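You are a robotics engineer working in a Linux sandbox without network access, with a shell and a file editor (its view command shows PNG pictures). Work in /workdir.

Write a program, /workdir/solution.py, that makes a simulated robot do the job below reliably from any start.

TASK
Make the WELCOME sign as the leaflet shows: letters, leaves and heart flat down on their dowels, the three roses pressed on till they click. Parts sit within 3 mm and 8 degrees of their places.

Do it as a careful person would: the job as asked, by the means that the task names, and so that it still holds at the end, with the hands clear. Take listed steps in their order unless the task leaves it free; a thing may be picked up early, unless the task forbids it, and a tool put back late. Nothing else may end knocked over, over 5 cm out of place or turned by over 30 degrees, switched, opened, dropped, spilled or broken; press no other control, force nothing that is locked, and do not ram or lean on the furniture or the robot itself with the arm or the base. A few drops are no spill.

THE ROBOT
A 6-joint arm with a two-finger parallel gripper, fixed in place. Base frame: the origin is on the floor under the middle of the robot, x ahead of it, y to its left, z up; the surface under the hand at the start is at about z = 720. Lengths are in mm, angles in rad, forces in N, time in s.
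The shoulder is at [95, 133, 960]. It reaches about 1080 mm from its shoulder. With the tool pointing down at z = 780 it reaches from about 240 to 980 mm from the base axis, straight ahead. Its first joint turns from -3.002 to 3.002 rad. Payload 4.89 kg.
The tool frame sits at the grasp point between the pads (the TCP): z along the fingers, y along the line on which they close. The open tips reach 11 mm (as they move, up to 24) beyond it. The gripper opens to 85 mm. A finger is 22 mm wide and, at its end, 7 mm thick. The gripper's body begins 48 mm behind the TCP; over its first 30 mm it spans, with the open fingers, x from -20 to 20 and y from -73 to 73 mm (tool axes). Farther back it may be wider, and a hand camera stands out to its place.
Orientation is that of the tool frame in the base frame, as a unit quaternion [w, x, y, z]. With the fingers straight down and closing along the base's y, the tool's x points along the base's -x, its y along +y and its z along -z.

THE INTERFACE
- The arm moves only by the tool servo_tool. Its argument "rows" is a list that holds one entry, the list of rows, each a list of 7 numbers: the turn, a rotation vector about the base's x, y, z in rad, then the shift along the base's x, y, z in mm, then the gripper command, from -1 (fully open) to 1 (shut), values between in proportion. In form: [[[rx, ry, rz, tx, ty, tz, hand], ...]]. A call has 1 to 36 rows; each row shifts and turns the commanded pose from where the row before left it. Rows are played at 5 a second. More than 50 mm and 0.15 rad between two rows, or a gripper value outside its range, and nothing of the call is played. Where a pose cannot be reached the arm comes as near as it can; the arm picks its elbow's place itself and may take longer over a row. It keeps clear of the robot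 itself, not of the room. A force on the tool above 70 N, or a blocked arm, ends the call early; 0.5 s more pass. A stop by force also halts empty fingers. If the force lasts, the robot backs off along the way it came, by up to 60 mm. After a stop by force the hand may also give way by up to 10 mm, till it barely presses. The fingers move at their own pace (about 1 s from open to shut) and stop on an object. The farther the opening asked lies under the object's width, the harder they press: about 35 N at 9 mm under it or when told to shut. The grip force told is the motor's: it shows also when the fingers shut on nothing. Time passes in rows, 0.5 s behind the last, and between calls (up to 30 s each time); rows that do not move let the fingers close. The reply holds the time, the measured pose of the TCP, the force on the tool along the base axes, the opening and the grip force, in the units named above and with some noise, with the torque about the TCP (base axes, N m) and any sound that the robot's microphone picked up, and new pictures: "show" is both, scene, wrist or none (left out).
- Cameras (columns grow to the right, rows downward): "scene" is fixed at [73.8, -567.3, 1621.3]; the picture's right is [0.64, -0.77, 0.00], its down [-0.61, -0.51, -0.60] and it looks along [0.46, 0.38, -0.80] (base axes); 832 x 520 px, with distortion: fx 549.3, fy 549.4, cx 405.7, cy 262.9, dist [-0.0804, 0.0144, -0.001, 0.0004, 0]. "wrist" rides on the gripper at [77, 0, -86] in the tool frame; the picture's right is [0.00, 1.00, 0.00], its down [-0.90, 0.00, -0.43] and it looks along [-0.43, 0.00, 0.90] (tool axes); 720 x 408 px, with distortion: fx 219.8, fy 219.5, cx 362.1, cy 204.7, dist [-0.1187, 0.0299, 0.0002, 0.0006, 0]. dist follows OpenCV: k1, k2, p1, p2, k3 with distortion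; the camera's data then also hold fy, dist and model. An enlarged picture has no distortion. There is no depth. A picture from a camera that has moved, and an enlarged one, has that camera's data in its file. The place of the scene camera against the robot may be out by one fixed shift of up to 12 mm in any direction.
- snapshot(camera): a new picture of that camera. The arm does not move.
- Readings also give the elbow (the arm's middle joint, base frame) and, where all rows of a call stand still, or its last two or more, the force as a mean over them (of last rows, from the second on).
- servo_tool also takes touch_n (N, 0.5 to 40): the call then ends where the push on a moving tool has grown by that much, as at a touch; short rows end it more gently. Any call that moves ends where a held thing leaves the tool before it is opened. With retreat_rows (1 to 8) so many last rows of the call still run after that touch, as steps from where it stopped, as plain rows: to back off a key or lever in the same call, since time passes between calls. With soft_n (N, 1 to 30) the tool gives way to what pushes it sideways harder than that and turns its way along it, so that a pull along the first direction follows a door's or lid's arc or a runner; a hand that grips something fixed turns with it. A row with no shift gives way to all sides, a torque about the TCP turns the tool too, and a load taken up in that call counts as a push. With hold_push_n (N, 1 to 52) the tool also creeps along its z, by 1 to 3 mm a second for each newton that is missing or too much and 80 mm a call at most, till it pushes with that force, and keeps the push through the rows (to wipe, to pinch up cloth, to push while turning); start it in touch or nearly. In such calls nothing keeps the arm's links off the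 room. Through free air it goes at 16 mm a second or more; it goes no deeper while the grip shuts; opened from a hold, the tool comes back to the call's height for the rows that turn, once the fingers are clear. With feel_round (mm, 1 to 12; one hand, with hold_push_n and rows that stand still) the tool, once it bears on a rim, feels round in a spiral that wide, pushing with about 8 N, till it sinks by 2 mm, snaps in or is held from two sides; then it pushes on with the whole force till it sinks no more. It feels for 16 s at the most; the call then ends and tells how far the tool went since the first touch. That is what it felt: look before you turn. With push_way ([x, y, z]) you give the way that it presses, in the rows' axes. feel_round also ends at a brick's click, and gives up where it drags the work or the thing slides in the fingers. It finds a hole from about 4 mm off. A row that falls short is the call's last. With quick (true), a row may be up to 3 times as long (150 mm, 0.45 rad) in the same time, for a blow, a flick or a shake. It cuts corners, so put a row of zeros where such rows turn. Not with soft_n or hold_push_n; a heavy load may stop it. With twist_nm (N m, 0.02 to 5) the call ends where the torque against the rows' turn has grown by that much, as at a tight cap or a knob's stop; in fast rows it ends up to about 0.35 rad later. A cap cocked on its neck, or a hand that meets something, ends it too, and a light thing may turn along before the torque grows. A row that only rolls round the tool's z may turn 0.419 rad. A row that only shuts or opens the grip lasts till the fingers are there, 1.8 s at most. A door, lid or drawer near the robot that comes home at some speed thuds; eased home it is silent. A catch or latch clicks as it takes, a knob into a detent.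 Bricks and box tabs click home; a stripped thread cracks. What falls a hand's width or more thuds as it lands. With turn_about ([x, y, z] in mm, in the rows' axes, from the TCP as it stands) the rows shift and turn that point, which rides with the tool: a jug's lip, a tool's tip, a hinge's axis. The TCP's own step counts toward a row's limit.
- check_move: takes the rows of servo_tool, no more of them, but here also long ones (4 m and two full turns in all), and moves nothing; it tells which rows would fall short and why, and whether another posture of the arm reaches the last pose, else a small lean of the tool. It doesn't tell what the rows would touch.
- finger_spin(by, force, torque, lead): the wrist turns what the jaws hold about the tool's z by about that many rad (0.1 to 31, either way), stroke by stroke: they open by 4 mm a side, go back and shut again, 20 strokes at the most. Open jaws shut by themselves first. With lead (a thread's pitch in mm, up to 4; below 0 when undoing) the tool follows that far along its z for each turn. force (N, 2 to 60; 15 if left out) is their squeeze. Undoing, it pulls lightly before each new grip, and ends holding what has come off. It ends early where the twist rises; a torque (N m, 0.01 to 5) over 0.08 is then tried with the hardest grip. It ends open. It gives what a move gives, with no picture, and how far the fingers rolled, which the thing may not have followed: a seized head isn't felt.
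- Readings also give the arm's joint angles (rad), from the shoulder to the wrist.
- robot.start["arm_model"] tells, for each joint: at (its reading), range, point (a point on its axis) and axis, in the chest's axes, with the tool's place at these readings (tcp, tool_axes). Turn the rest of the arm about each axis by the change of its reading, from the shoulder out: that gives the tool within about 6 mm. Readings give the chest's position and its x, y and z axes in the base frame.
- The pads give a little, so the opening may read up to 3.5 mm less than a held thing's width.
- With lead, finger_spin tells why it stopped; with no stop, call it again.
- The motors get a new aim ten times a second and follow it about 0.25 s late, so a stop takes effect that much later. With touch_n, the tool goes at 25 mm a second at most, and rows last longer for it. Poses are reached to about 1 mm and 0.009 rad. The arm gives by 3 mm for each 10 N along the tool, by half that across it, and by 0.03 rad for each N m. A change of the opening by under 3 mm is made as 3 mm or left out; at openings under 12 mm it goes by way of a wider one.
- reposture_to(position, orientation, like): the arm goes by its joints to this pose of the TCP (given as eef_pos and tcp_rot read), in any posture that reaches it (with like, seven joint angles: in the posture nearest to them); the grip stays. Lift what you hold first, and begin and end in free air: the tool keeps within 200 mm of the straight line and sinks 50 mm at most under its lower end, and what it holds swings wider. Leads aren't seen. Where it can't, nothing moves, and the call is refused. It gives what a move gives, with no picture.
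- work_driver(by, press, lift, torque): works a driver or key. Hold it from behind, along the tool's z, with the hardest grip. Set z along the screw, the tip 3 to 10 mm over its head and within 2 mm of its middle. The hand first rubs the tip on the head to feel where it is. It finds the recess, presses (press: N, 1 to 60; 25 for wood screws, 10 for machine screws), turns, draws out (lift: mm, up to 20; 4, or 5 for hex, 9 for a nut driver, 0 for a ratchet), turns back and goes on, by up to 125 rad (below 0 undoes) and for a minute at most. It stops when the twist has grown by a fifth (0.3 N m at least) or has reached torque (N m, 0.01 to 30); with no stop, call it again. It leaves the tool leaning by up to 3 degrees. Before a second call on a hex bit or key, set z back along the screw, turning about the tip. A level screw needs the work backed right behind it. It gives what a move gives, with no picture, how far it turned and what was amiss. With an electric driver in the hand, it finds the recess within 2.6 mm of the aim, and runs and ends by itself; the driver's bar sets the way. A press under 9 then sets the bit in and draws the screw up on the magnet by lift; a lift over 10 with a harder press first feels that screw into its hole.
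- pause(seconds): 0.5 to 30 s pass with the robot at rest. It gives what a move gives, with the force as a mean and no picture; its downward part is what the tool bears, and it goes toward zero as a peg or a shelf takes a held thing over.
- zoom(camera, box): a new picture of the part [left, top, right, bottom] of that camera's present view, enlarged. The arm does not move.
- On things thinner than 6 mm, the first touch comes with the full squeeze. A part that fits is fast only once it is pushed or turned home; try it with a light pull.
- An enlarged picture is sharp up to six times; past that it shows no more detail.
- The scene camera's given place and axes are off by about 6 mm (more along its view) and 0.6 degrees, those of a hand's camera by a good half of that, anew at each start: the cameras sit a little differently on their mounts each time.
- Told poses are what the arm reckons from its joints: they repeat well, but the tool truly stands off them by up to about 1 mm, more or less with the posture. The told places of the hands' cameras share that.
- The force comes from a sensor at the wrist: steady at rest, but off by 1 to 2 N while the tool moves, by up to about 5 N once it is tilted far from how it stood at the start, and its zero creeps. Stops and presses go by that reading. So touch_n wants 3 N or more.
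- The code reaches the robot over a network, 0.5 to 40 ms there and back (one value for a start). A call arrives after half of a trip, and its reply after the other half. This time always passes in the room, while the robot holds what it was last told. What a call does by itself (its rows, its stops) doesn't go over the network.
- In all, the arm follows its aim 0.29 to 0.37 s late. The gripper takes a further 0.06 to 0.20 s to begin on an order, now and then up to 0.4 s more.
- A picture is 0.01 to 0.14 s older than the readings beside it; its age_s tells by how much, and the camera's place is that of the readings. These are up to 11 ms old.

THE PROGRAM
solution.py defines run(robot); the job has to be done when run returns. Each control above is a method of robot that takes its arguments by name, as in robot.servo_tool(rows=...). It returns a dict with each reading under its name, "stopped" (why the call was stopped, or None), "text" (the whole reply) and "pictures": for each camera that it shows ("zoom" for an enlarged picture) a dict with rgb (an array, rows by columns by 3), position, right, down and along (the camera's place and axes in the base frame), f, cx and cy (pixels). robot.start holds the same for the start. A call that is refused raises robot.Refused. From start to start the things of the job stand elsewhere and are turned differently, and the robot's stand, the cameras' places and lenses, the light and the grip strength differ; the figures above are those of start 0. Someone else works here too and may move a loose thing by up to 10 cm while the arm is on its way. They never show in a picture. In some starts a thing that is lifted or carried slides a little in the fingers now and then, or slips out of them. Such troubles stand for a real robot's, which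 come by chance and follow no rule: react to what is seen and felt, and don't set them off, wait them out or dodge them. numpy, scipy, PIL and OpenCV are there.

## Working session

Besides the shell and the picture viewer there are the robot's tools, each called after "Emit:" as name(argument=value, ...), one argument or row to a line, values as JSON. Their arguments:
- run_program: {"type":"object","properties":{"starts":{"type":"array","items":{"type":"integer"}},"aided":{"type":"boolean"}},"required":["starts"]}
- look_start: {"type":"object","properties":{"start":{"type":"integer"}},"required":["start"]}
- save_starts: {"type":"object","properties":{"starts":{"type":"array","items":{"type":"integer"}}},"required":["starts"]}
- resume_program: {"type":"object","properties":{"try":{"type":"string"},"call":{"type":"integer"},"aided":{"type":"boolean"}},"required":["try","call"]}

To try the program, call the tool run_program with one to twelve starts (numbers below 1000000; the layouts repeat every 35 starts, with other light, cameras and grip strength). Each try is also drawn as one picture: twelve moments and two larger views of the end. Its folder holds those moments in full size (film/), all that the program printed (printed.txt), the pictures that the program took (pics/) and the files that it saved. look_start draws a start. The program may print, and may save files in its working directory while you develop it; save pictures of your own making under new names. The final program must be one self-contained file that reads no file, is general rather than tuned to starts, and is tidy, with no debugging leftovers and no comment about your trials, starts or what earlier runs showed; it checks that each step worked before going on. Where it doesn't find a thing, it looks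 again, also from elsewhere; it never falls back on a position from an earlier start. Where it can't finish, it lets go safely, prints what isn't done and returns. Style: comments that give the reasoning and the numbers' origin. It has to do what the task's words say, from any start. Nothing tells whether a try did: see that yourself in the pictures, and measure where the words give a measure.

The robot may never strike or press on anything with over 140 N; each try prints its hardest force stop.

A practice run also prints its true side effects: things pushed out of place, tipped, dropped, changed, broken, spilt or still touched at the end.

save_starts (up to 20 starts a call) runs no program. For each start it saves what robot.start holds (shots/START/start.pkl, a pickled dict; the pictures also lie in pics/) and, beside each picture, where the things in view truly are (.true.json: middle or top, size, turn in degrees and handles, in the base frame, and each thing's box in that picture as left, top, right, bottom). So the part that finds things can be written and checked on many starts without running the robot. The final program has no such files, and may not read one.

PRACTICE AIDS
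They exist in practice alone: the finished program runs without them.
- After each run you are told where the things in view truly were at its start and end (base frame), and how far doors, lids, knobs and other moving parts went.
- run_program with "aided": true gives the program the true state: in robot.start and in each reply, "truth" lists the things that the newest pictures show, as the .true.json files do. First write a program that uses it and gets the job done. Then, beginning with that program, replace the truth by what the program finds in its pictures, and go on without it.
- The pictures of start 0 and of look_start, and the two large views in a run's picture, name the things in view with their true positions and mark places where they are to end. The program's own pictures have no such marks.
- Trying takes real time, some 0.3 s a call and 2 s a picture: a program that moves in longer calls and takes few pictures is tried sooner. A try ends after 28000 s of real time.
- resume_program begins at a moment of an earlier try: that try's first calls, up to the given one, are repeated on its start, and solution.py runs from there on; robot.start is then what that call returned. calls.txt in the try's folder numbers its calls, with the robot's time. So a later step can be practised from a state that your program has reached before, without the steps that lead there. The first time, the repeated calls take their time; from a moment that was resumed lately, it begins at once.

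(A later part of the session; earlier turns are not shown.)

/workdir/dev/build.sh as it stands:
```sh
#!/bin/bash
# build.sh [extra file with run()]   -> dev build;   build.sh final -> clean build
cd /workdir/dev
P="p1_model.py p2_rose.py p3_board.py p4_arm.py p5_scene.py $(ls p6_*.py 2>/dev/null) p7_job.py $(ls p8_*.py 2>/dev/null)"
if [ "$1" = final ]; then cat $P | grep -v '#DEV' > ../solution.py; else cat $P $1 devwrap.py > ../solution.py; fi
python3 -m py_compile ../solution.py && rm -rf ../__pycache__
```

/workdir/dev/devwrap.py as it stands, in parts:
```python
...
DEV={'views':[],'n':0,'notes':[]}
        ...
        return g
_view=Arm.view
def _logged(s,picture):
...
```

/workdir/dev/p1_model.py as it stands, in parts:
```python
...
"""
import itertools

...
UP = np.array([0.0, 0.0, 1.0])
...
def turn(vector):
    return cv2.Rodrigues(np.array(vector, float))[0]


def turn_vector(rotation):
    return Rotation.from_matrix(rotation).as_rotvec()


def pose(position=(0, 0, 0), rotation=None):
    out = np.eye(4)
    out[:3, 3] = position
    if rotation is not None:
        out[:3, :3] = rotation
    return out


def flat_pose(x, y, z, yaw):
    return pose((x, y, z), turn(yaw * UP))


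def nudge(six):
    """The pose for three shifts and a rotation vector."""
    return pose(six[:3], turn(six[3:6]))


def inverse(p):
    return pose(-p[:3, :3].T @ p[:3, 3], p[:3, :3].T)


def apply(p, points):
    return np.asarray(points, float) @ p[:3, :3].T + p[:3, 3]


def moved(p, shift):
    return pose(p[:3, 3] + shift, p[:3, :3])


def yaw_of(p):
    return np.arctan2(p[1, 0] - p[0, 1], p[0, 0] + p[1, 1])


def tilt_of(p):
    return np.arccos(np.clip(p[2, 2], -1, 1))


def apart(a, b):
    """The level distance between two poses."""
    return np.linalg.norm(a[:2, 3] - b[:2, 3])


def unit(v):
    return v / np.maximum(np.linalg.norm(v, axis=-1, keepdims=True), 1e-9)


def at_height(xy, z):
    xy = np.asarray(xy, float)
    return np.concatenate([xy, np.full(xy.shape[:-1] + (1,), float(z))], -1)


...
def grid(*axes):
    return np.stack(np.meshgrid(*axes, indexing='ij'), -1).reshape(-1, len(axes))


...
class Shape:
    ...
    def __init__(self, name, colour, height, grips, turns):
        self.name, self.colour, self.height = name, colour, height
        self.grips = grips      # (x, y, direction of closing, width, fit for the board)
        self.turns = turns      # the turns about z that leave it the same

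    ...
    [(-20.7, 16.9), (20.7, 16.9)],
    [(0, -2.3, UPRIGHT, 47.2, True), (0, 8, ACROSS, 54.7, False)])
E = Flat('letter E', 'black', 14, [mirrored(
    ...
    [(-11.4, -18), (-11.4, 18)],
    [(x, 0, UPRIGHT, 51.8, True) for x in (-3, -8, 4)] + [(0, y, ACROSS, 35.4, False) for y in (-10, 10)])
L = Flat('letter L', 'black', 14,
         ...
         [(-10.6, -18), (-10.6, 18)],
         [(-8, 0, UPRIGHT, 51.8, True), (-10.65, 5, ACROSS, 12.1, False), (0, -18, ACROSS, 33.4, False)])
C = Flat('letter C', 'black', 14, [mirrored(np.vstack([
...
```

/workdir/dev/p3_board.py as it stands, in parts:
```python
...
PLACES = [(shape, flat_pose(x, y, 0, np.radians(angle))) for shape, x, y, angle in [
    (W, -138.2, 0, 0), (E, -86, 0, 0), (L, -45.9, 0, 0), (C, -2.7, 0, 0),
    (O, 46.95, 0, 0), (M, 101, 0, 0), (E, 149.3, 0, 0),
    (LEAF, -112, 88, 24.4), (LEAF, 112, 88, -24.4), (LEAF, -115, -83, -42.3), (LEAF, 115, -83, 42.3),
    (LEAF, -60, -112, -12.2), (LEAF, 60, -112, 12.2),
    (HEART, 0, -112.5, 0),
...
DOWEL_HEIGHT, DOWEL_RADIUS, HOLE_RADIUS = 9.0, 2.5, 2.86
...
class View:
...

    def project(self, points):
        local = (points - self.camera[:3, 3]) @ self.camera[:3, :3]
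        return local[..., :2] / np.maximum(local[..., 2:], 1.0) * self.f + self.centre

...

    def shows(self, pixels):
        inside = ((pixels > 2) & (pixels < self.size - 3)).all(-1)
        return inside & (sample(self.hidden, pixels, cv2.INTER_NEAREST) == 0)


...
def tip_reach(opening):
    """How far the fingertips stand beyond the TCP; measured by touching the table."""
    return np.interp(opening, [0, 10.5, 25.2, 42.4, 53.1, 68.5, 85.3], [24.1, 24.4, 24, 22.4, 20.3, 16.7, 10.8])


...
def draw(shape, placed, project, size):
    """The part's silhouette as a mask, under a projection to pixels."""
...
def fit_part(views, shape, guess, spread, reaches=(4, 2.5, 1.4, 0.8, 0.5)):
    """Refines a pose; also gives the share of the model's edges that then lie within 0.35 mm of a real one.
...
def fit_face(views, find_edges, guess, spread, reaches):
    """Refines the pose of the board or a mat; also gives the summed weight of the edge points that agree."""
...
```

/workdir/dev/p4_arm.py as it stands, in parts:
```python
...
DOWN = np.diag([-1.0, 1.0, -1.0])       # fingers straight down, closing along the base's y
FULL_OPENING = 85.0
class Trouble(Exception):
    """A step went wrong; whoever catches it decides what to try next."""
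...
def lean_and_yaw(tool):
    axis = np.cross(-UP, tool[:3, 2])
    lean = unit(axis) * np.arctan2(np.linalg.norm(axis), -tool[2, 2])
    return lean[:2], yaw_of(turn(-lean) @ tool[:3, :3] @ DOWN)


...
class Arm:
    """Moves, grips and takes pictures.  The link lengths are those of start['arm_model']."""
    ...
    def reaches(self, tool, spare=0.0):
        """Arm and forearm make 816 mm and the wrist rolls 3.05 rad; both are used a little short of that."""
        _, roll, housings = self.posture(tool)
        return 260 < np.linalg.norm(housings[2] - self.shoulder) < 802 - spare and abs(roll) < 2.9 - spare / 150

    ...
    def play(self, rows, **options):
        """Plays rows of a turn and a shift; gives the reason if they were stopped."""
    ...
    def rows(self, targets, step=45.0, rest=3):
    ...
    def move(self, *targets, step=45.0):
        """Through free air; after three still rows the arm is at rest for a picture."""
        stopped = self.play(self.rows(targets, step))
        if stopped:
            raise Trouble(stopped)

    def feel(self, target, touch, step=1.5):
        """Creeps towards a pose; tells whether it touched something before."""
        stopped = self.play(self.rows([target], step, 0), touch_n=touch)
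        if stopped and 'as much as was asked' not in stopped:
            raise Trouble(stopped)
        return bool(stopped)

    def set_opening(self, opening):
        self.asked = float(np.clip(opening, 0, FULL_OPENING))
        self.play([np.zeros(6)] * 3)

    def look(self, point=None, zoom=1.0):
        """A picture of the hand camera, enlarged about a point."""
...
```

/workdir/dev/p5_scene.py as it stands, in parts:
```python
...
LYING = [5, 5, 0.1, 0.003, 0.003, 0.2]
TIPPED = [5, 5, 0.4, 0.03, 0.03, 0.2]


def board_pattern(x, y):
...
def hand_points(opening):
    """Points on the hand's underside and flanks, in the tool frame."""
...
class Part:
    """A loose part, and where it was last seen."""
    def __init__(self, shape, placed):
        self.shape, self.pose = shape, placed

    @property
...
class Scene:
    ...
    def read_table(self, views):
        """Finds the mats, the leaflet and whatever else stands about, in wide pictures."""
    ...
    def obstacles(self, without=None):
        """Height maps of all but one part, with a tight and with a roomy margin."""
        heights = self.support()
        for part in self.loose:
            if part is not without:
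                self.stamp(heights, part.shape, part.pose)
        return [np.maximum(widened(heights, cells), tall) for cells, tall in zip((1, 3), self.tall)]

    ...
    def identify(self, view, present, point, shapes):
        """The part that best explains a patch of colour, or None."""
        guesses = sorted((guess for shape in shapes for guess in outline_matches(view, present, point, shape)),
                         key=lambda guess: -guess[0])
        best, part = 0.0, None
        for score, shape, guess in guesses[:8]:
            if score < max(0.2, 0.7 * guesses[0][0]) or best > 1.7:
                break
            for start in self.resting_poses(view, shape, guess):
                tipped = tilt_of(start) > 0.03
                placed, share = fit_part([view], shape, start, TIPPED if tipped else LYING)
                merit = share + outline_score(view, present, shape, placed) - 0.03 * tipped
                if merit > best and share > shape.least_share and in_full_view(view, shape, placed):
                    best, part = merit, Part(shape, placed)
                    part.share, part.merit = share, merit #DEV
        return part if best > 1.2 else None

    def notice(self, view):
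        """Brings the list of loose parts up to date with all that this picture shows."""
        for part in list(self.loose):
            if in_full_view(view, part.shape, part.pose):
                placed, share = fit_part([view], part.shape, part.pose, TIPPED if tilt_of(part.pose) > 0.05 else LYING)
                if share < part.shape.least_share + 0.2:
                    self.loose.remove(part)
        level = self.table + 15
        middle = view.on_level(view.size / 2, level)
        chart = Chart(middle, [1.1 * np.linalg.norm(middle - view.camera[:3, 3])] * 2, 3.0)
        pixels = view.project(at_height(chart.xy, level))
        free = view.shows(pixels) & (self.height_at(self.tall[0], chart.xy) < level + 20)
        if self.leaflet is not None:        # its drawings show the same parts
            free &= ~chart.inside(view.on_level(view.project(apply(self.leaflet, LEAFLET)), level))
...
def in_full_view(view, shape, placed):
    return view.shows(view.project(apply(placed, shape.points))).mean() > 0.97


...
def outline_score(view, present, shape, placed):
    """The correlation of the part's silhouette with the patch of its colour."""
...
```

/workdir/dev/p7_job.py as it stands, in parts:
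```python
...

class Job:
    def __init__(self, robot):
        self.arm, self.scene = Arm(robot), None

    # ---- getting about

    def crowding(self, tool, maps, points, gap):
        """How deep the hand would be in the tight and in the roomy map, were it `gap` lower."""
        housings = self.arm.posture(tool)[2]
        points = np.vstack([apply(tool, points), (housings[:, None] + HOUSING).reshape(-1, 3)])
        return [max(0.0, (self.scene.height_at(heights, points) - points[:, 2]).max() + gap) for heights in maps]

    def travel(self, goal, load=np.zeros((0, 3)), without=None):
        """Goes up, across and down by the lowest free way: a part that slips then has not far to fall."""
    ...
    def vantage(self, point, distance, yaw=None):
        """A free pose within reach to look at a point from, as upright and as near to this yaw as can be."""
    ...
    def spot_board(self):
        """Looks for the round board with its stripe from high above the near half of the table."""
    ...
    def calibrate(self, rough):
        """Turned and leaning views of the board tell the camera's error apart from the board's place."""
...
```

View /tmp/a.png

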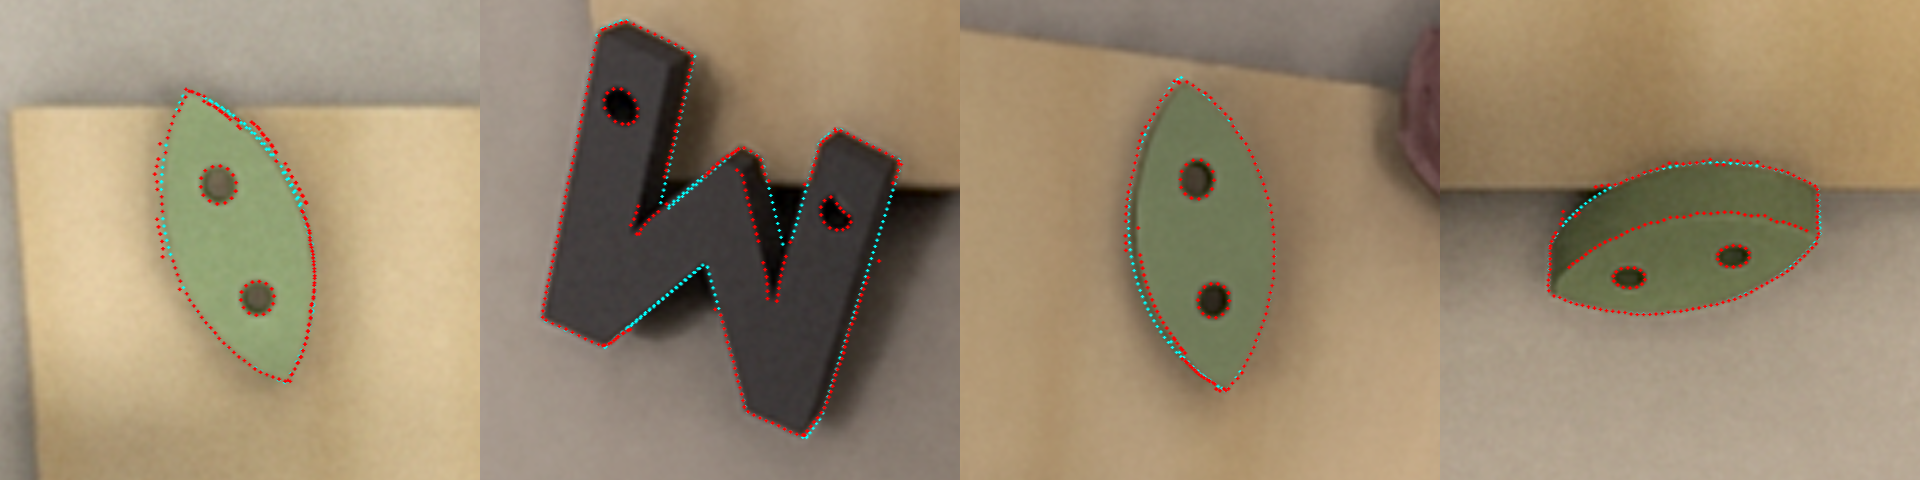

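```bash
cd /workdir/dev; python3 - <<'E'
import re
s=open('p5_scene.py').read()
s=s.replace("""                merit = share + outline_score(view, present, shape, placed) - 0.03 * tipped
                if merit > best and share > shape.least_share and in_full_view(view, shape, placed):""",
"""                merit = share + 0.5 * outline_score(view, present, shape, placed) - 0.02 * tipped
                if merit > best and share > 0.55 and in_full_view(view, shape, placed):""")
s=s.replace("best > 1.7","best > 1.3").replace("best > 1.2 else","best > 0.85 else").replace("if share < part.shape.least_share + 0.2:","if share < 0.75:")
s=s.replace("""    def project(self""","""    def project(self""")
open('p5_scene.py','w').write(s)
s=open('p1_model.py').read()
s=re.sub(r"    least_share = .*\n","",s)
s=s.replace("# (x, y, direction of closing, width, fit for the board)","# (x, y, direction of closing, width), the best first")
s=s.replace(", True)",")").replace(", False)]",")]").replace(", False) for y",") for y").replace(", False), (",  "), (")
s=s.replace("grips = [(0, 0, a, 2 * radius) for a in np.arange(12) * np.pi / 12]","grips = [(0, 0, a, 2 * rim[0][0] - 1) for a in np.arange(6) * np.pi / 6]")
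open('p1_model.py','w').write(s)
s=open('p3_board.py').read()
s=s.replace('''    def shows(self, pixels):''','''    def hide(self, shape, placed):
        """Leaves a part out of what is measured in this picture."""
        self.hidden |= cv2.dilate(draw(shape, placed, self.project, self.size), np.ones((5, 5), np.uint8))

    def shows(self, pixels):''')
open('p3_board.py','w').write(s)
E
grep -n "UPRIGHT\|ACROSS\|along(line" p1_model.py
cat > p6_grip.py <<'E'


# -------------------------------------------------------------------- grips

class Hold:
    """A way to take a part: where the tool stands in the part's frame, and what it costs in safety."""

    def __init__(self, grip, rank, side, pitch, roll, clear, slack):
        x, y, direction, self.width = grip
        self.opening = self.width + slack
        self.cost = 0.3 * rank + 3 * abs(pitch) + 14 * abs(roll) + 0.6 * (clear - 2.5) + 0.3 * (9 - slack)
        self.taking, self.held = (self.tool_for((x, y, clear), direction + side, pitch, angle) for angle in (roll, 0))

    def tool_for(self, where, direction, pitch, roll):
        """The fingers' lowest corner comes at the height given; a pitched pad is used near that corner."""
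        rotation = turn((direction - np.pi / 2) * UP) @ DOWN @ turn([0, pitch, 0]) @ turn([roll, 0, 0])
        inset = 11 * min(0.8, abs(pitch) / 0.8)
        anchor = [-inset * np.sign(rotation[2, 0]), 0, tip_reach(self.width)]
        rise = (11 - inset) * abs(np.sin(pitch)) + self.width / 2 * abs(np.sin(roll))
        return pose(where + rise * UP - rotation @ anchor, rotation)


@functools.cache
def holds_for(shape):
    """All ways to take this shape with both pads at least 4.5 mm down its walls, the cheapest first."""
    options = itertools.product(enumerate(shape.grips), (0, np.pi), (0, 0.16, -0.16, 0.32, -0.32, 0.48, -0.48, 0.64, -0.64),
                                (0, 0.12, -0.12, 0.24, -0.24), (2.5, 4.5, 6.5), (9, 5))
    holds = [Hold(grip, rank * isinstance(shape, Flat), side, pitch, roll, clear, slack)
             for (rank, grip), side, pitch, roll, clear, slack in options
             if clear + grip[3] * abs(roll) < shape.height - 4.5]
    return sorted(holds, key=lambda hold: hold.cost)


def way_out(tool, placed):
    """The part's upward axis, turned into the plane of the pads."""
    return unit(placed[:3, 2] - tool[:3, 1] * (placed[:3, 2] @ tool[:3, 1]))
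E
sed -i 's/^import itertools/import functools\nimport itertools/' p1_model.py
cat > p8_work.py <<'E'

    def look_round(self, offset, yaw=None, wide=False):
        """Notes the parts about a spot, given from the board's middle."""
        point = at_height(self.scene.board[:2, 3] + offset, self.scene.table)
        self.travel(self.vantage(point, 330, yaw))
        if wide:
            self.wide.append(self.arm.look())
            self.scene.read_table(self.wide)
        self.scene.notice(self.arm.look(point, 1.9))

    def survey(self):
        """One picture covers 300 x 550 mm; three on each side of the board take in the loose parts."""
        for offset in ((170, -370), (10, -370), (-150, -370), (-150, 350), (10, 350), (170, 350)):
            self.look_round(offset, 0, wide=offset[0] < 100)
        print('survey', [p.shape.name[-4:] for p in self.scene.loose], len(self.scene.loose)) #DEV

    def search(self, shape, near):
        """Goes over the whole table, from a point outwards, until a part of this shape turns up."""
        offsets = grid([-150, 10, 170, 290], [-560, -300, 0, 300])
        order = np.linalg.norm(self.scene.board[:2, 3] + offsets - near[:2], axis=1).argsort()
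        for yaw, offset in itertools.product((0, 2.0), offsets[order]):
            if any(part.shape is shape for part in self.scene.loose):
                return
            with contextlib.suppress(Trouble):
                self.look_round(offset, yaw)
        raise Trouble(f'no {shape.name} is to be seen')

    # ---- taking a part

    def risk(self, tool, out, maps, openings):
        """What speaks against working here, after coming in against the direction `out`."""
        if not (self.arm.reaches(tool) and self.arm.reaches(moved(tool, HOVER * out))):
            return np.inf
        points = np.vstack([hand_points(opening) for opening in openings])
        tight, roomy = np.max([self.crowding(moved(tool, back * out), maps, points, 0.8) for back in (0, 8, 20, HOVER)], 0)
        lean = np.linalg.norm(lean_and_yaw(tool)[0])
        return 8 * (tight > 0) + 2 * tight + min(1.5, 0.3 * roomy) + lean + 20 * max(0, lean - 0.65)

    def best_fit(self, step, held, width, maps):
        """Of the turns that suit the place, the one with the least risk: that risk, and the turn."""
        shape, place = PLACES[step][0], self.scene.place(step)
        turns = shape.turns if isinstance(shape, Flat) else np.arange(12) * np.pi / 6
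        return min((self.risk(place @ flat_pose(0, 0, 0, angle) @ held, UP, maps, (width, width + 7)), angle)
                   for angle in turns)

    def plan(self, part, step):
        """The safest hold; one that does not also suit the board costs a second grasp."""
        maps, best = self.scene.obstacles(part), (np.inf, None)
        for hold in holds_for(part.shape):
            if hold.cost >= best[0]:
                break
            tool = part.pose @ hold.taking
            cost = hold.cost + self.risk(tool, way_out(tool, part.pose), maps, (hold.width, hold.opening))
            cost += part.failed.count(hold) * 3
            if cost < best[0]:
                cost += min(REGRASP, self.best_fit(step, hold.held, hold.width, maps)[0])
                if cost < best[0]:
                    best = cost, hold
        if best[1] is None:
            raise Trouble(f'the {part.shape.name} lies out of reach')
        DEV['plan'] = best[0] #DEV
        return best[1]

    def find(self, shape, step):
        """The nearest part of this shape, seen afresh from close by: it may have been moved."""
        scene = self.scene
        for _ in range(4):
            self.search(shape, self.last_seen)
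            part = min((part for part in scene.loose if part.shape is shape), key=lambda part: apart(part.pose, scene.place(step)))
            self.last_seen = part.middle
            yaw = lean_and_yaw(part.pose @ self.plan(part, step).taking)[1]
            self.travel(self.vantage(part.middle, 210, yaw))
            view = self.arm.look(part.middle, 2.2)
            scene.loose.remove(part)
            scene.notice(view)
            again = [other for other in scene.loose if other.shape is shape and apart(other.pose, part.pose) < 15]
            if again:
                again[0].failed = part.failed
                return again[0]
            print('   not there any more:', shape.name, view.n) #DEV
        raise Trouble(f'the {shape.name} keeps out of sight')

    def take(self, part, step):
        """Grips the part and lifts it."""
        arm, hold = self.arm, self.plan(part, step)
        tool = part.pose @ hold.taking
        out = way_out(tool, part.pose)
        self.travel(moved(tool, HOVER * out))
        # Seen with the hand turned as for the grasp, the arm's own error drops out.
        view = arm.look(part.middle, 3.5)
        placed, share = fit_part([view], part.shape, part.pose, TIPPED if tilt_of(part.pose) > 0.05 else LYING)
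        print('%-10s n%d at' % (part.shape.name, view.n), placed[:3, 3].round(), 'tilt %.0f plan %.1f hold %.1f lean %.0f w %.0f share %.2f/%.2f shift %.1f' % (np.degrees(tilt_of(placed)), DEV['plan'], hold.cost, np.degrees(np.linalg.norm(lean_and_yaw(tool)[0])), hold.width, part.share, share, apart(placed, part.pose)), end=' ') #DEV
        if share < 0.5:
            raise Trouble(f'the {part.shape.name} is no longer where it was')
        part.pose, tool = placed, placed @ hold.taking
        part.failed.append(hold)
        arm.set_opening(hold.opening)
        if arm.feel(tool, 6, 5, via=moved(tool, 22 * out)):
            arm.move(moved(arm.tool, HOVER * out))
            raise Trouble('the fingers met something')
        arm.set_opening(hold.width - 10)        # 9 mm under the width gives the full squeeze
        print('grip %.1f f %.0f' % (arm.opening - hold.width, arm.reply['grasp_force']), arm.force) #DEV
        if not -5 < arm.opening - hold.width < 5:
            arm.set_opening(hold.opening)
            arm.move(moved(arm.tool, HOVER * out))
            raise Trouble('the fingers closed on something else')
        self.scene.loose.remove(part)
        self.held = Part(part.shape, inverse(hold.held))
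        self.gripped = arm.opening
        arm.move(moved(arm.tool, 30 * UP), step=15)

    def carry(self, goal):
        self.travel(goal, apply(self.held.pose, self.held.shape.points[::4]))

    def measure_held(self):
        """Finds how the part sits in the fingers; it may have slid or turned there."""
        arm, part = self.arm, self.held
        view = arm.look(apply(arm.tool, part.middle), 3.2)
        middle, best = pose(part.middle), (0.0, None)
        for x, z, pitch in sorted(grid([0, -6, 6], [0, -5, 5], [0, -0.3, 0.3, -0.6, 0.6]), key=lambda v: abs(v) @ [1, 1, 20]):
            guess = middle @ nudge([x, 0, z, 0, pitch, 0]) @ inverse(middle) @ part.pose
            placed, share = fit_part([view], part.shape, view.tool @ guess, IN_HAND)
            if share > best[0]:
                best = share, inverse(view.tool) @ placed
            if best[0] > 0.7:
                break
        d = inverse(part.pose) @ best[1] if best[0] else np.eye(4) #DEV
        print('     held n%d share %.2f d' % (view.n, best[0]), d[:3, 3].round(1), np.degrees(turn_vector(d[:3, :3])).round(1), end=' ') #DEV
        DEV['notes'].append(('held', view.n, part.shape.name, best[1], part.pose)) #DEV
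        if best[0] < 0.45:
            raise Trouble(f'the {part.shape.name} cannot be made out in the fingers')
        part.pose = best[1]

    def let_go(self):
        """Takes the push off first, or the arm would spring down as the fingers open."""
        arm = self.arm
        if arm.force[2] > 5:
            arm.move(moved(arm.tool, UP * arm.force[2] * 0.25))
        arm.set_opening(arm.opening + 9)
        out = way_out(arm.tool, arm.tool @ self.held.pose)
        self.held = None
        arm.move(moved(arm.tool, HOVER * out), step=15)
        arm.set_opening(FULL_OPENING)

    def set_aside(self):
        """Lays the held part on a free spot of a mat, turned so that it is easy to take again."""
        arm, scene, part = self.arm, self.scene, self.held
        maps, options = scene.obstacles(), []
        for mat in scene.mats:
            for spot in apply(mat, at_height(grid(np.arange(-100, 101, 20), np.arange(-70, 71, 20)), 0)):
                room = min([np.linalg.norm(other.middle[:2] - spot[:2]) for other in scene.loose] + [90])
                options.append((np.linalg.norm(spot[:2] - arm.tool[:2, 3]) / 40 + (90 - room) / 2.5, *spot))
        best = (np.inf, None)
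        for cost, *spot in sorted(options)[:12]:
            for yaw in yaw_of(scene.board) + np.arange(8) * np.pi / 4:
                tool = flat_pose(*spot, yaw) @ inverse(part.pose)
                risk = cost + self.risk(tool, UP, maps, (arm.opening + 9,))
                if risk < best[0]:
                    best = risk, tool
        tool = best[1]
        print('     set aside', tool[:3, 3].round(), best[0]) #DEV
        self.carry(moved(tool, 25 * UP))
        arm.feel(moved(tool, -6 * UP), 4, 2.5)
        placed = arm.tool @ part.pose
        self.let_go()
        scene.loose.append(Part(part.shape, placed))

    # ---- putting it on the board

    def sight_board(self, step):
        """The board as seen from here, so with the same error of the arm as the part in the fingers."""
        arm, scene = self.arm, self.scene
        view = arm.look(scene.place(step)[:3, 3], 1.4)
        if self.held:
            view.hide(self.held.shape, view.tool @ self.held.pose)
        for other in scene.done:
            view.hide(PLACES[other][0], scene.place(other))
        edges = functools.partial(board_edges, covered=list(scene.done))
        board, support = fit_face([view], edges, scene.board, [3, 3, 0.3, 0.002, 0.002, 0.02], (5, 2.4, 1.2, 0.8))
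        d = inverse(scene.place(step)) @ board @ PLACES[step][1] #DEV
        print('| board sup %.0f d' % support, d[:3, 3].round(1), np.degrees(turn_vector(d[:3, :3])).round(1)) #DEV
        DEV['notes'].append(('board', view.n, step, board)) #DEV
        return board

    def put_on(self, step):
        """Lowers the held part onto its dowels; tells whether the hold allowed that."""
        arm, scene, part = self.arm, self.scene, self.held
        maps = scene.obstacles()
        for attempt in range(4):
            risk, angle = self.best_fit(step, inverse(part.pose), arm.opening, maps)
            if risk > REGRASP:
                return False
            # Over the bare strip between the letters and the garland, nothing confuses the part's outline.
            place = PLACES[step][1] @ flat_pose(0, 0, 0, angle)
            stage = pose([place[0, 3], 62 if place[1, 3] > 10 else -62, HOVER], place[:3, :3])
            self.carry(scene.board @ stage @ inverse(part.pose))
            self.measure_held()
            seat = self.sight_board(step) @ place
            if self.risk(seat @ inverse(part.pose), UP, maps, (arm.opening, arm.opening + 7)) > REGRASP:
                return False
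            tool = seat @ inverse(part.pose)
            arm.move(moved(tool, HOVER * UP), moved(tool, (DOWEL_HEIGHT + 5) * UP), step=25)
            touched = arm.feel(moved(tool, -2.5 * UP), 5, 1.5)
            height = arm.tool[2, 3] - tool[2, 3]
            print('     touch', touched, 'h %.1f' % height, (arm.tool - tool)[:2, 3].round(2), arm.force, arm.reply['moment']) #DEV
            if height > 1.2 or isinstance(part.shape, Rose):
                arm.play([np.zeros(6)] * 10, hold_push_n=45 if isinstance(part.shape, Rose) else 15, feel_round=2.5, push_way=[0, 0, -1])
                height = arm.tool[2, 3] - tool[2, 3]
                print('     felt h %.1f' % height, (arm.tool - tool)[:2, 3].round(2), arm.force, repr(arm.reply['text'][:420])) #DEV
            if height < 1.2:
                self.let_go()
                return True
            arm.move(moved(arm.tool, HOVER * UP), step=15)
        return False

    def sits(self, step):
        """Whether the picture shows the part at its place, flat on the board."""
        scene, shape = self.scene, PLACES[step][0]
        view = self.arm.look(apply(scene.place(step), UP * shape.height / 2), 3.2)
        for other in scene.done:
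            view.hide(PLACES[other][0], scene.place(other))
        turns = (0,) if isinstance(shape, Flat) else (0, 0.3, 0.6)
        placed, share = max((fit_part([view], shape, scene.place(step) @ flat_pose(0, 0, 0, angle), [1, 1, 1, 0.02, 0.02, 0.1])
                             for angle in turns), key=lambda fit: fit[1])
        off = inverse(scene.place(step)) @ placed
        print('     sits n%d share %.2f' % (view.n, share), off[:3, 3].round(1), np.degrees(turn_vector(off[:3, :3])).round(1)) #DEV
        return share > 0.5 and np.linalg.norm(off[:3, 3]) < 2.5 and tilt_of(off) < 0.07

    def recover(self):
        """After trouble: empty fingers, clear of everything."""
        arm = self.arm
        arm.play([np.zeros(6)] * 2)
        if self.held and arm.opening > self.gripped - 4:
            arm.move(moved(arm.tool, 25 * UP), step=15)
            self.set_aside()
        else:
            self.last_seen = arm.tool[:3, 3] if self.held else self.last_seen
            self.held = None
            arm.move(moved(arm.tool, 40 * UP), step=15)
            arm.set_opening(FULL_OPENING)

    def do_step(self, step):
        shape = PLACES[step][0]
        for _ in range(6):
            try:
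                self.take(self.find(shape, step), step)
                if not self.put_on(step):
                    self.set_aside()
                elif self.sits(step):
                    self.scene.done.add(step)
                    return
                else:
                    self.last_seen = self.scene.place(step)[:3, 3]
            except Trouble as trouble:
                print(f'{shape.name}: {trouble}')
                self.recover()

    def work(self):
        self.calibrate(self.spot_board())
        self.survey()
        self.last_seen = self.scene.board[:3, 3]
        for step in DEV.get('steps', range(len(PLACES))):
            self.do_step(step)
        self.travel(self.vantage(self.scene.board[:3, 3], 330, 0))
        self.arm.look(self.scene.board[:3, 3], 2)


def run(robot):
    job = Job(robot)
    DEV['job'] = job #DEV
    job.work()
    print('not done', [PLACES[k][0].name for k in range(17) if k not in job.scene.done])
E
python3 - <<'E'
s=open('p7_job.py').read()
s=s.replace("\n\n\nclass Job:","""
HOVER = 45.0        # above a part or a place: clears a rose's 27 mm, and shows the spot between the fingers
REGRASP = 7.0       # the price of laying a part down and taking it again, on the scale of Hold.cost


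class Job:""")
s=s.replace("self.arm, self.scene = Arm(robot), None","self.arm, self.scene, self.held = Arm(robot), None, None")
open('p7_job.py','w').write(s)
s=open('p5_scene.py').read()
s=s.replace("TIPPED = [5, 5, 0.4, 0.03, 0.03, 0.2]\n","TIPPED = [5, 5, 0.4, 0.03, 0.03, 0.2]\nIN_HAND = [2, 2, 1, 0.05, 0.05, 0.1]\n")
s=s.replace("self.shape, self.pose = shape, placed\n","self.shape, self.pose, self.failed = shape, placed, []\n        self.share = 0 #DEV\n")
open('p5_scene.py','w').write(s)
s=open('p4_arm.py').read()
s=s.replace('''    def feel(self, target, touch, step=1.5):''','''    def feel(self, target, touch, step, via=None):''').replace("self.rows([target], step, 0)","self.rows([target] if via is None else [via, target], step, 2)")
open('p4_arm.py','w').write(s)
E
sed -i 's/^import functools/import contextlib\nimport functools/' p1_model.py
echo "DEV_STEPS=[0,1,2,7,13,14,15]" > x_steps.py; sed -i "s/^_view=Arm.view/if 'DEV_STEPS' in globals(): DEV['steps']=DEV_STEPS\nnp.set_printoptions(suppress=True,precision=2)\n_view=Arm.view/" devwrap.py; ./build.sh x_steps.py; python3 --version
```

```text
90:def along(line, spacing, closed=True):
144:        self.points, self.ways = map(np.vstack, zip(*(along(line, 1.2, False) for line in lines)))
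201:ACROSS, UPRIGHT = 0.0, np.pi / 2
207:    [(0, -2.3, UPRIGHT, 47.2), (0, 8, ACROSS, 54.7)])
211:    [(x, 0, UPRIGHT, 51.8) for x in (-3, -8, 4)] + [(0, y, ACROSS, 35.4) for y in (-10, 10)])
215:         [(-8, 0, UPRIGHT, 51.8), (-10.65, 5, ACROSS, 12.1), (0, -18, ACROSS, 33.4)])
222:    [(0, 0, UPRIGHT, 51.7), (0, 0, ACROSS, 41.7)])
226:         [(0, 0, UPRIGHT, 51.6), (0, 0, ACROSS, 46.1)], (0, np.pi))
230:    [(x, 0, UPRIGHT, 51.8) for x in (16, -16)] + [(0, y, ACROSS, 50.2) for y in (0, -12, 12)])
234:    [(x, 0, UPRIGHT, 25) for x in (0, -6, 6)] + [(0, 0, ACROSS, 52)], (0, np.pi))
239:    [(0, 0, UPRIGHT, 40), (0, 8.3, ACROSS, 46.2)])
Python 3.13.15
```

Emit:
run_program(
  starts=[0],
)

```text
start 0: the program ran to its end; ended at 1942 s after 866 calls; force stops 2, the hardest at 70 N; side effects: none; picture: runs/007_start0/film.png
truly, at the start (base frame, mm): round sign board middle [640.0, -65.0, 735.0], turned -90.0 degrees; wooden letter w middle [607.0, 196.0, 736.0], turned -93.0 degrees; wooden letter e middle [759.0, 260.0, 732.0], turned -176.0 degrees; wooden letter l middle [435.0, 240.0, 731.0], turned 69.0 degrees; wooden letter c middle [691.0, 324.0, 736.0], turned 8.0 degrees; wooden letter o middle [599.0, 355.0, 736.0], turned -68.0 degrees; wooden letter m middle [490.0, 389.0, 733.0], turned 112.0 degrees; wooden letter e middle [697.0, 200.0, 736.0], turned -84.0 degrees; wooden leaf middle [800.0, -319.0, 726.0], turned 95.0 degrees; wooden leaf middle [628.0, -487.0, 735.0], turned -77.0 degrees; wooden leaf middle [725.0, -542.0, 726.0], turned -170.0 degrees; wooden leaf middle [668.0, -310.0, 735.0], turned 149.0 degrees; wooden leaf middle [446.0, -380.0, 731.0], turned -171.0 degrees; wooden leaf middle [589.0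, -573.0, 726.0], turned -146.0 degrees; wooden heart middle [574.0, 284.0, 735.0], turned 9.0 degrees; large rose middle [605.0, -390.0, 742.0], turned 0.0 degrees
truly, at the end (base frame, mm): round sign board middle [638.0, -70.0, 735.0], turned -90.0 degrees; wooden letter w middle [638.0, 68.0, 748.0], turned -90.0 degrees; wooden letter e middle [629.0, 201.0, 736.0], turned -90.0 degrees; wooden letter l middle [637.0, -23.0, 748.0], turned -90.0 degrees; wooden letter c middle [691.0, 324.0, 736.0], turned 8.0 degrees; wooden letter o middle [599.0, 355.0, 736.0], turned -68.0 degrees; wooden letter m middle [490.0, 389.0, 733.0], turned 112.0 degrees; wooden letter e middle [637.0, 16.0, 748.0], turned -89.0 degrees; wooden leaf middle [529.0, 197.0, 735.0], turned -89.0 degrees; wooden leaf middle [628.0, -487.0, 735.0], turned -77.0 degrees; wooden leaf middle [725.0, -542.0, 726.0], turned -170.0 degrees; wooden leaf middle [725.0, 42.0, 747.0], turned -66.0 degrees; wooden leaf middle [446.0, -380.0, 731.0], turned -171.0 degrees; wooden leaf middle [589.0, -573.0, 726.0], turned -146.0 degrees; wooden heart middle [525.0, -69.0, 747.0], turned -90.0 degrees; large rose middle [756.0, -69.0, 755.0], turned -106.0 degrees
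 rose 743
   not there any more: large rose 747
large rose: the large rose keeps out of sight
small rose n754 at [ 433. -518.  720.] tilt 0 plan 0.0 hold 0.0 lean 0 w 38 share 0.96/1.00 shift 0.3 grip -0.4 f 34 [ 1.12 -0.41 -1.05]
     held n760 share 0.99 d [-0.5  0.2 -0. ] [ 1.5  0.4 -0.7] | board sup 88 d [ 4.  -3.9  0.2] [ 0.  -0.  -0.6]
   [call 763 stopped: stopped in row 13: the force on the tool changed by as much as was asked; the commanded pose now lies on the row's line, as far along as the tool got]
     touch True h 1.6 [0.17 0.  ] [ 1.1 -0.6  0.1] [0.14, 0.13, 0.02]
   [call 764 stopped: stopped in row 10: it sank and bears again, or is held from two sides; the commanded pose is now the measured one]
     felt h -2.2 [ 0.37 -0.1 ] [-1.08 -0.08 14.11] "clock: 1774.1\neef_pos: [743.7, -11.4, 764.2]\ntcp_rot: [0.007, 0.714, 0.7, -0.007]\nwrist_force: [1.3, -0.4, 1.6]\nmean force: [-1.08, -0.08, 14.11]\nmoment: [0.04, 0.26, 0.02]\ngripper_width: 37.6\ngrasp_force: 34.1\njoint angles: [-0.206, 0.737, 0.0, 1.592, 2.332, 1.592, 1.386]\nelbow: [341.1, -52.0, 1275.0]\njoints allow a turn about the tool's z of: [1.571, -4.363]\nthe tool went since the first touch: [-0.3, -0.1, -2.9]\nc"
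     sits n769 share 0.27 [ 2.  -1.3  1.8] [ 0.3  0.5 17.3]
   not there any more: small rose 773
   not there any more: small rose 777
   not there any more: small rose 781
   not there any more: small rose 785
small rose: the small rose keeps out of sight
   not there any more: small rose 792
   not there any more: small rose 796
   not there any more: small rose 800
   not there any more: small rose 804
small rose: the small rose keeps out of sight
   not there any more: small rose 811
   not there any more: small rose 815
   not there any more: small rose 819
   not there any more: small rose 823
small rose: the small rose keeps out of sight
   not there any more: small rose 830
   not there any more: small rose 834
   not there any more: small rose 838
   not there any more: small rose 842
small rose: the small rose keeps out of sight
   not there any more: small rose 849
   not there any more: small rose 853
   not there any more: small rose 857
   not there any more: small rose 861
small rose: the small rose keeps out of sight
not done ['letter E', 'letter L', 'letter C', 'letter O', 'letter M', 'letter E', 'leaf', 'leaf', 'leaf', 'leaf', 'leaf', 'leaf', 'heart', 'large rose', 'small rose', 'small rose']
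real time 2590 cpu 149 calls 866 pictures 295 clock 1941.7
```

```bash
cd /workdir/runs/007_start0; grep -v "not there any\|keeps out of sight" printed.txt | sed 's/stopped in row/row/; s/; the commanded pose.*//; s/the force on the tool changed by as much as was asked/touch/; s/"clock.*first touch/ went/' | cut -c1-230 | head -70
```

```text
calibration [np.float64(754.9), np.float64(4856.299999999999)] [640.43 -65.   740.85] -90.30711357073089 0.09561711940296991 [-0.34 -0.42 -0.21]
survey ['leaf', 'leaf', 'leaf', 'leaf', 'leaf', 'rose', 'rose', 'leaf', 'rose', 'er M', 'er L', 'er O', 'er W', 'eart', 'er C', 'er E', 'er E'] 17
letter W   n39 at [607. 196. 729.] tilt 0 plan 0.0 hold 0.0 lean 0 w 47 share 0.91/0.96 shift 0.6 grip 0.5 f 33 [0.38 0.7  0.  ]
     held n45 share 0.94 d [ 0.6 -0.3 -0.4] [-0.3  0.2 -0.1] | board sup 142 d [-0.2 -1.5  0.5] [ 0.1  0.1 -0.1]
   [call 48 stopped: row 14: touch
     touch True h -0.9 [ 0.7  -0.06] [-0.07  0.77  4.29] [-0.12, 0.14, 0.03]
     sits n52 share 0.95 [-0.7 -0.8  0.1] [0.3 0.4 0. ]
letter E   n56 at [697. 200. 729.] tilt 0 plan 0.6 hold 0.6 lean 0 w 52 share 0.80/0.80 shift 1.0 grip 0.3 f 30 [ 0.24 -0.06  0.12]
     held n62 share 0.87 d [ 0.3 -0.3 -1.7] [ 0.2  0.1 -0.2] | board sup 350 d [ 0.  -1.1  0.4] [ 0.1  0.1 -0.1]
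   [call 65 stopped: row 8: touch
     touch True h 6.4 [ 0.44 -0.37] [ 0.3 -0.2 -1.1] [-0.08, 0.08, 0.02]
     felt h -2.7 [-1.56 -0.57] [-0.11  0.45  6.34]  went: [-1.9, -0.1, -1.3]\nc"
     sits n71 share 0.85 [-0.2 -2.8 -0.5] [0.  0.  1.2]
letter E   n75 at [757. 260. 725.] tilt 21 plan 1.2 hold 0.6 lean 20 w 52 share 0.63/0.77 shift 0.4 grip 0.3 f 32 [1.13 0.14 0.44]
     held n81 share 0.81 d [ 0.1  0.3 -0.6] [-0.3  1.2 -0.3] | board sup 347 d [-0.5 -2.   0.1] [ 0.  -0.   0.3]
   [call 84 stopped: row 3: touch
     touch True h 14.6 [-0.12  0.18] [1.8 0.2 1. ] [-0.02, 0.21, 0.02]
     felt h 13.3 [-0.42  2.28] [ 0.55 -0.03  7.16]  went: [-0.3, 2.1, -1.1]\nches"
     held n88 share 0.85 d [ 0.7 -0.   1.2] [-0.2 -2.1 -0.1] | board sup 333 d [-0.7 -2.   0.3] [-0.  -0.   0.3]
   [call 91 stopped: row 3: touch
     touch True h 14.6 [ 0.2  -0.45] [1.  0.7 0.2] [-0.1, 0.11, 0.02]
     felt h 13.9 [0.   1.25] [ 0.72 -0.28  7.09]  went: [-0.3, 1.9, -0.7]\nc"
     held n95 share 0.85 d [0.3 0.  0.4] [ 0.  -1.7 -0. ] | board sup 337 d [-0.5 -2.2  0.2] [0.  0.  0.3]
   [call 98 stopped: row 3: touch
     touch True h 14.6 [0.16 0.33] [1.5 0.1 0.1] [0.0, 0.19, 0.03]
     felt h 13.7 [0.36 2.03] [ 0.62 -0.15  7.  ]  went: [0.3, 2.1, -0.9]\nchest p"
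     set aside [628. 196. 751.] 4.567280633828593
   [call 102 stopped: row 13: touch
letter E   n109 at [629. 199. 729.] tilt 0 plan 0.6 hold 0.6 lean 0 w 52 share 0.73/0.80 shift 0.7 grip 0.3 f 31 [ 0.25 -0.25  0.19]
     held n115 share 0.82 d [ 0.7 -0.2 -1.2] [ 0.2  0.4 -0.1] | board sup 181 d [-0.3 -2.9  0.3] [0.1 0.1 0.2]
   [call 118 stopped: row 4: touch
     touch True h 12.9 [ 0.61 -0.13] [1.  0.  0.3] [-0.05, 0.14, 0.01]
     felt h 10.8 [-2.39  0.77] [0.54 0.21 7.1 ]  went: [-2.9, 0.9, -1.9]\nchest p"
     held n122 share 0.80 d [ 0.6 -0.   1.8] [-0.3  0.1 -0.1] | board sup 242 d [-0.7 -2.9  0.5] [0.1 0.2 0.2]
   [call 125 stopped: row 4: touch
     touch True h 12.7 [ 0.66 -0.35] [0.7 0.6 0.6] [-0.09, 0.08, 0.03]
     felt h 11.6 [ 1.96 -3.95] [0.42 0.46 6.91]  went: [1.2, -3.2, -0.9]\nchest pos"
     held n129 share 0.79 d [0.  0.  1.5] [0.4 0.  0.3] | board sup 223 d [-0.6 -2.7  0.5] [0.1 0.1 0.2]
   [call 132 stopped: row 4: touch
     touch True h 13.3 [0.33 0.54] [1.  0.4 0.2] [-0.08, 0.12, 0.02]
     felt h 12.8 [-1.57 -2.36] [ 0.16 -0.11  7.09]  went: [-2.0, -2.8, 0.0]\nchest "
     set aside [629. 197. 750.] 4.5688377447542186
   [call 136 stopped: row 13: touch
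letter E   n143 at [629. 200. 729.] tilt 0 plan 0.6 hold 0.6 lean 0 w 52 share 0.76/0.82 shift 0.4 grip 0.3 f 32 [0.42 0.26 0.24]
     held n149 share 0.86 d [ 0.9 -0.3 -1.4] [0.3 0.5 0.3] | board sup 199 d [-0.7 -2.6  0.5] [0.1 0.1 0.2]
   [call 152 stopped: row 5: touch
     touch True h 12.7 [ 0.72 -0.27] [0.4 0.4 0.8] [-0.07, 0.01, 0.02]
     felt h 9.9 [-1.68  0.33] [0.33 0.26 7.08]  went: [-2.5, 0.7, -2.7]\nch"
     held n156 share 0.82 d [1.8 0.1 2.6] [ 0.3 -0.5  0. ] | board sup 179 d [-1.  -2.5  0.3] [0.1 0.  0.2]
   [call 159 stopped: row 4: touch
     touch True h 12.6 [ 0.13 -0.38] [0.7 0.3 0.2] [-0.06, 0.08, 0.03]
     felt h 12.5 [0.43 1.92] [ 0.1 -0.1  7.1]  went: [0.2, 2.0, -0.4]\nches"
     held n163 share 0.80 d [-0.   0.   0.5] [ 0.1 -0.2 -0.2] | board sup 202 d [-1.2 -2.7  0.2] [0.1 0.1 0.2]
     set aside [549. 195. 750.] 4.500932957086828
   [call 166 stopped: row 13: touch
letter E   n173 at [549. 198. 729.] tilt 1 plan 0.6 hold 0.6 lean 0 w 52 share 0.80/0.83 shift 0.7 grip 0.3 f 31 [0.47 0.32 0.05]
     held n179 share 0.82 d [ 0.2 -0.2 -1.3] [ 0.4  1.  -0. ] | board sup 196 d [-1.1 -2.6  0.3] [0.1 0.1 0.2]
   [call 182 stopped: row 4: touch
     touch True h 12.8 [0.18 0.15] [ 0.1 -0.1  0.2] [-0.01, -0.02, 0.02]
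     felt h 11.5 [-2.52  0.05] [0.18 0.17 6.98]  went: [-2.8, -0.1, -1.5]\nchest"
     held n186 share 0.84 d [1.7 0.  1.7] [ 0.2 -1.7 -0.2] | board sup 230 d [-1.2 -2.6  0.5] [0.1 0.2 0.2]
   [call 189 stopped: row 4: touch
     touch True h 12.5 [-0.36 -0.37] [0.6 0.4 0. ] [-0.06, 0.05, 0.02]
   [call 190 stopped: row 10: the force on the tool passed its limit at 70 N (the readings are from after the stop)
     felt h 11.0 [0.64 1.03] [0.09 0.16 7.12]  went: [0.9, 1.4, -1.4]\nchest "
     held n193 share 0.86 d [ 0.8 -0.1  1.9] [-0.8 -0.5  0.3] | board sup 214 d [-1.7 -2.8  0.4] [0.1 0.1 0.2]
     set aside [549. 195. 750.] 4.551209337977938
   [call 196 stopped: row 13: touch
letter E   n203 at [549. 197. 729.] tilt 0 plan 0.6 hold 0.6 lean 0 w 52 share 0.84/0.82 shift 0.4 grip 0.3 f 31 [ 0.36  0.48 -0.49]
     held n209 share 0.84 d [ 0.7 -0.2 -1. ] [ 0.3  0.6 -0. ] | board sup 215 d [-1.5 -2.5  0.2] [0.1 0.1 0.2]
```

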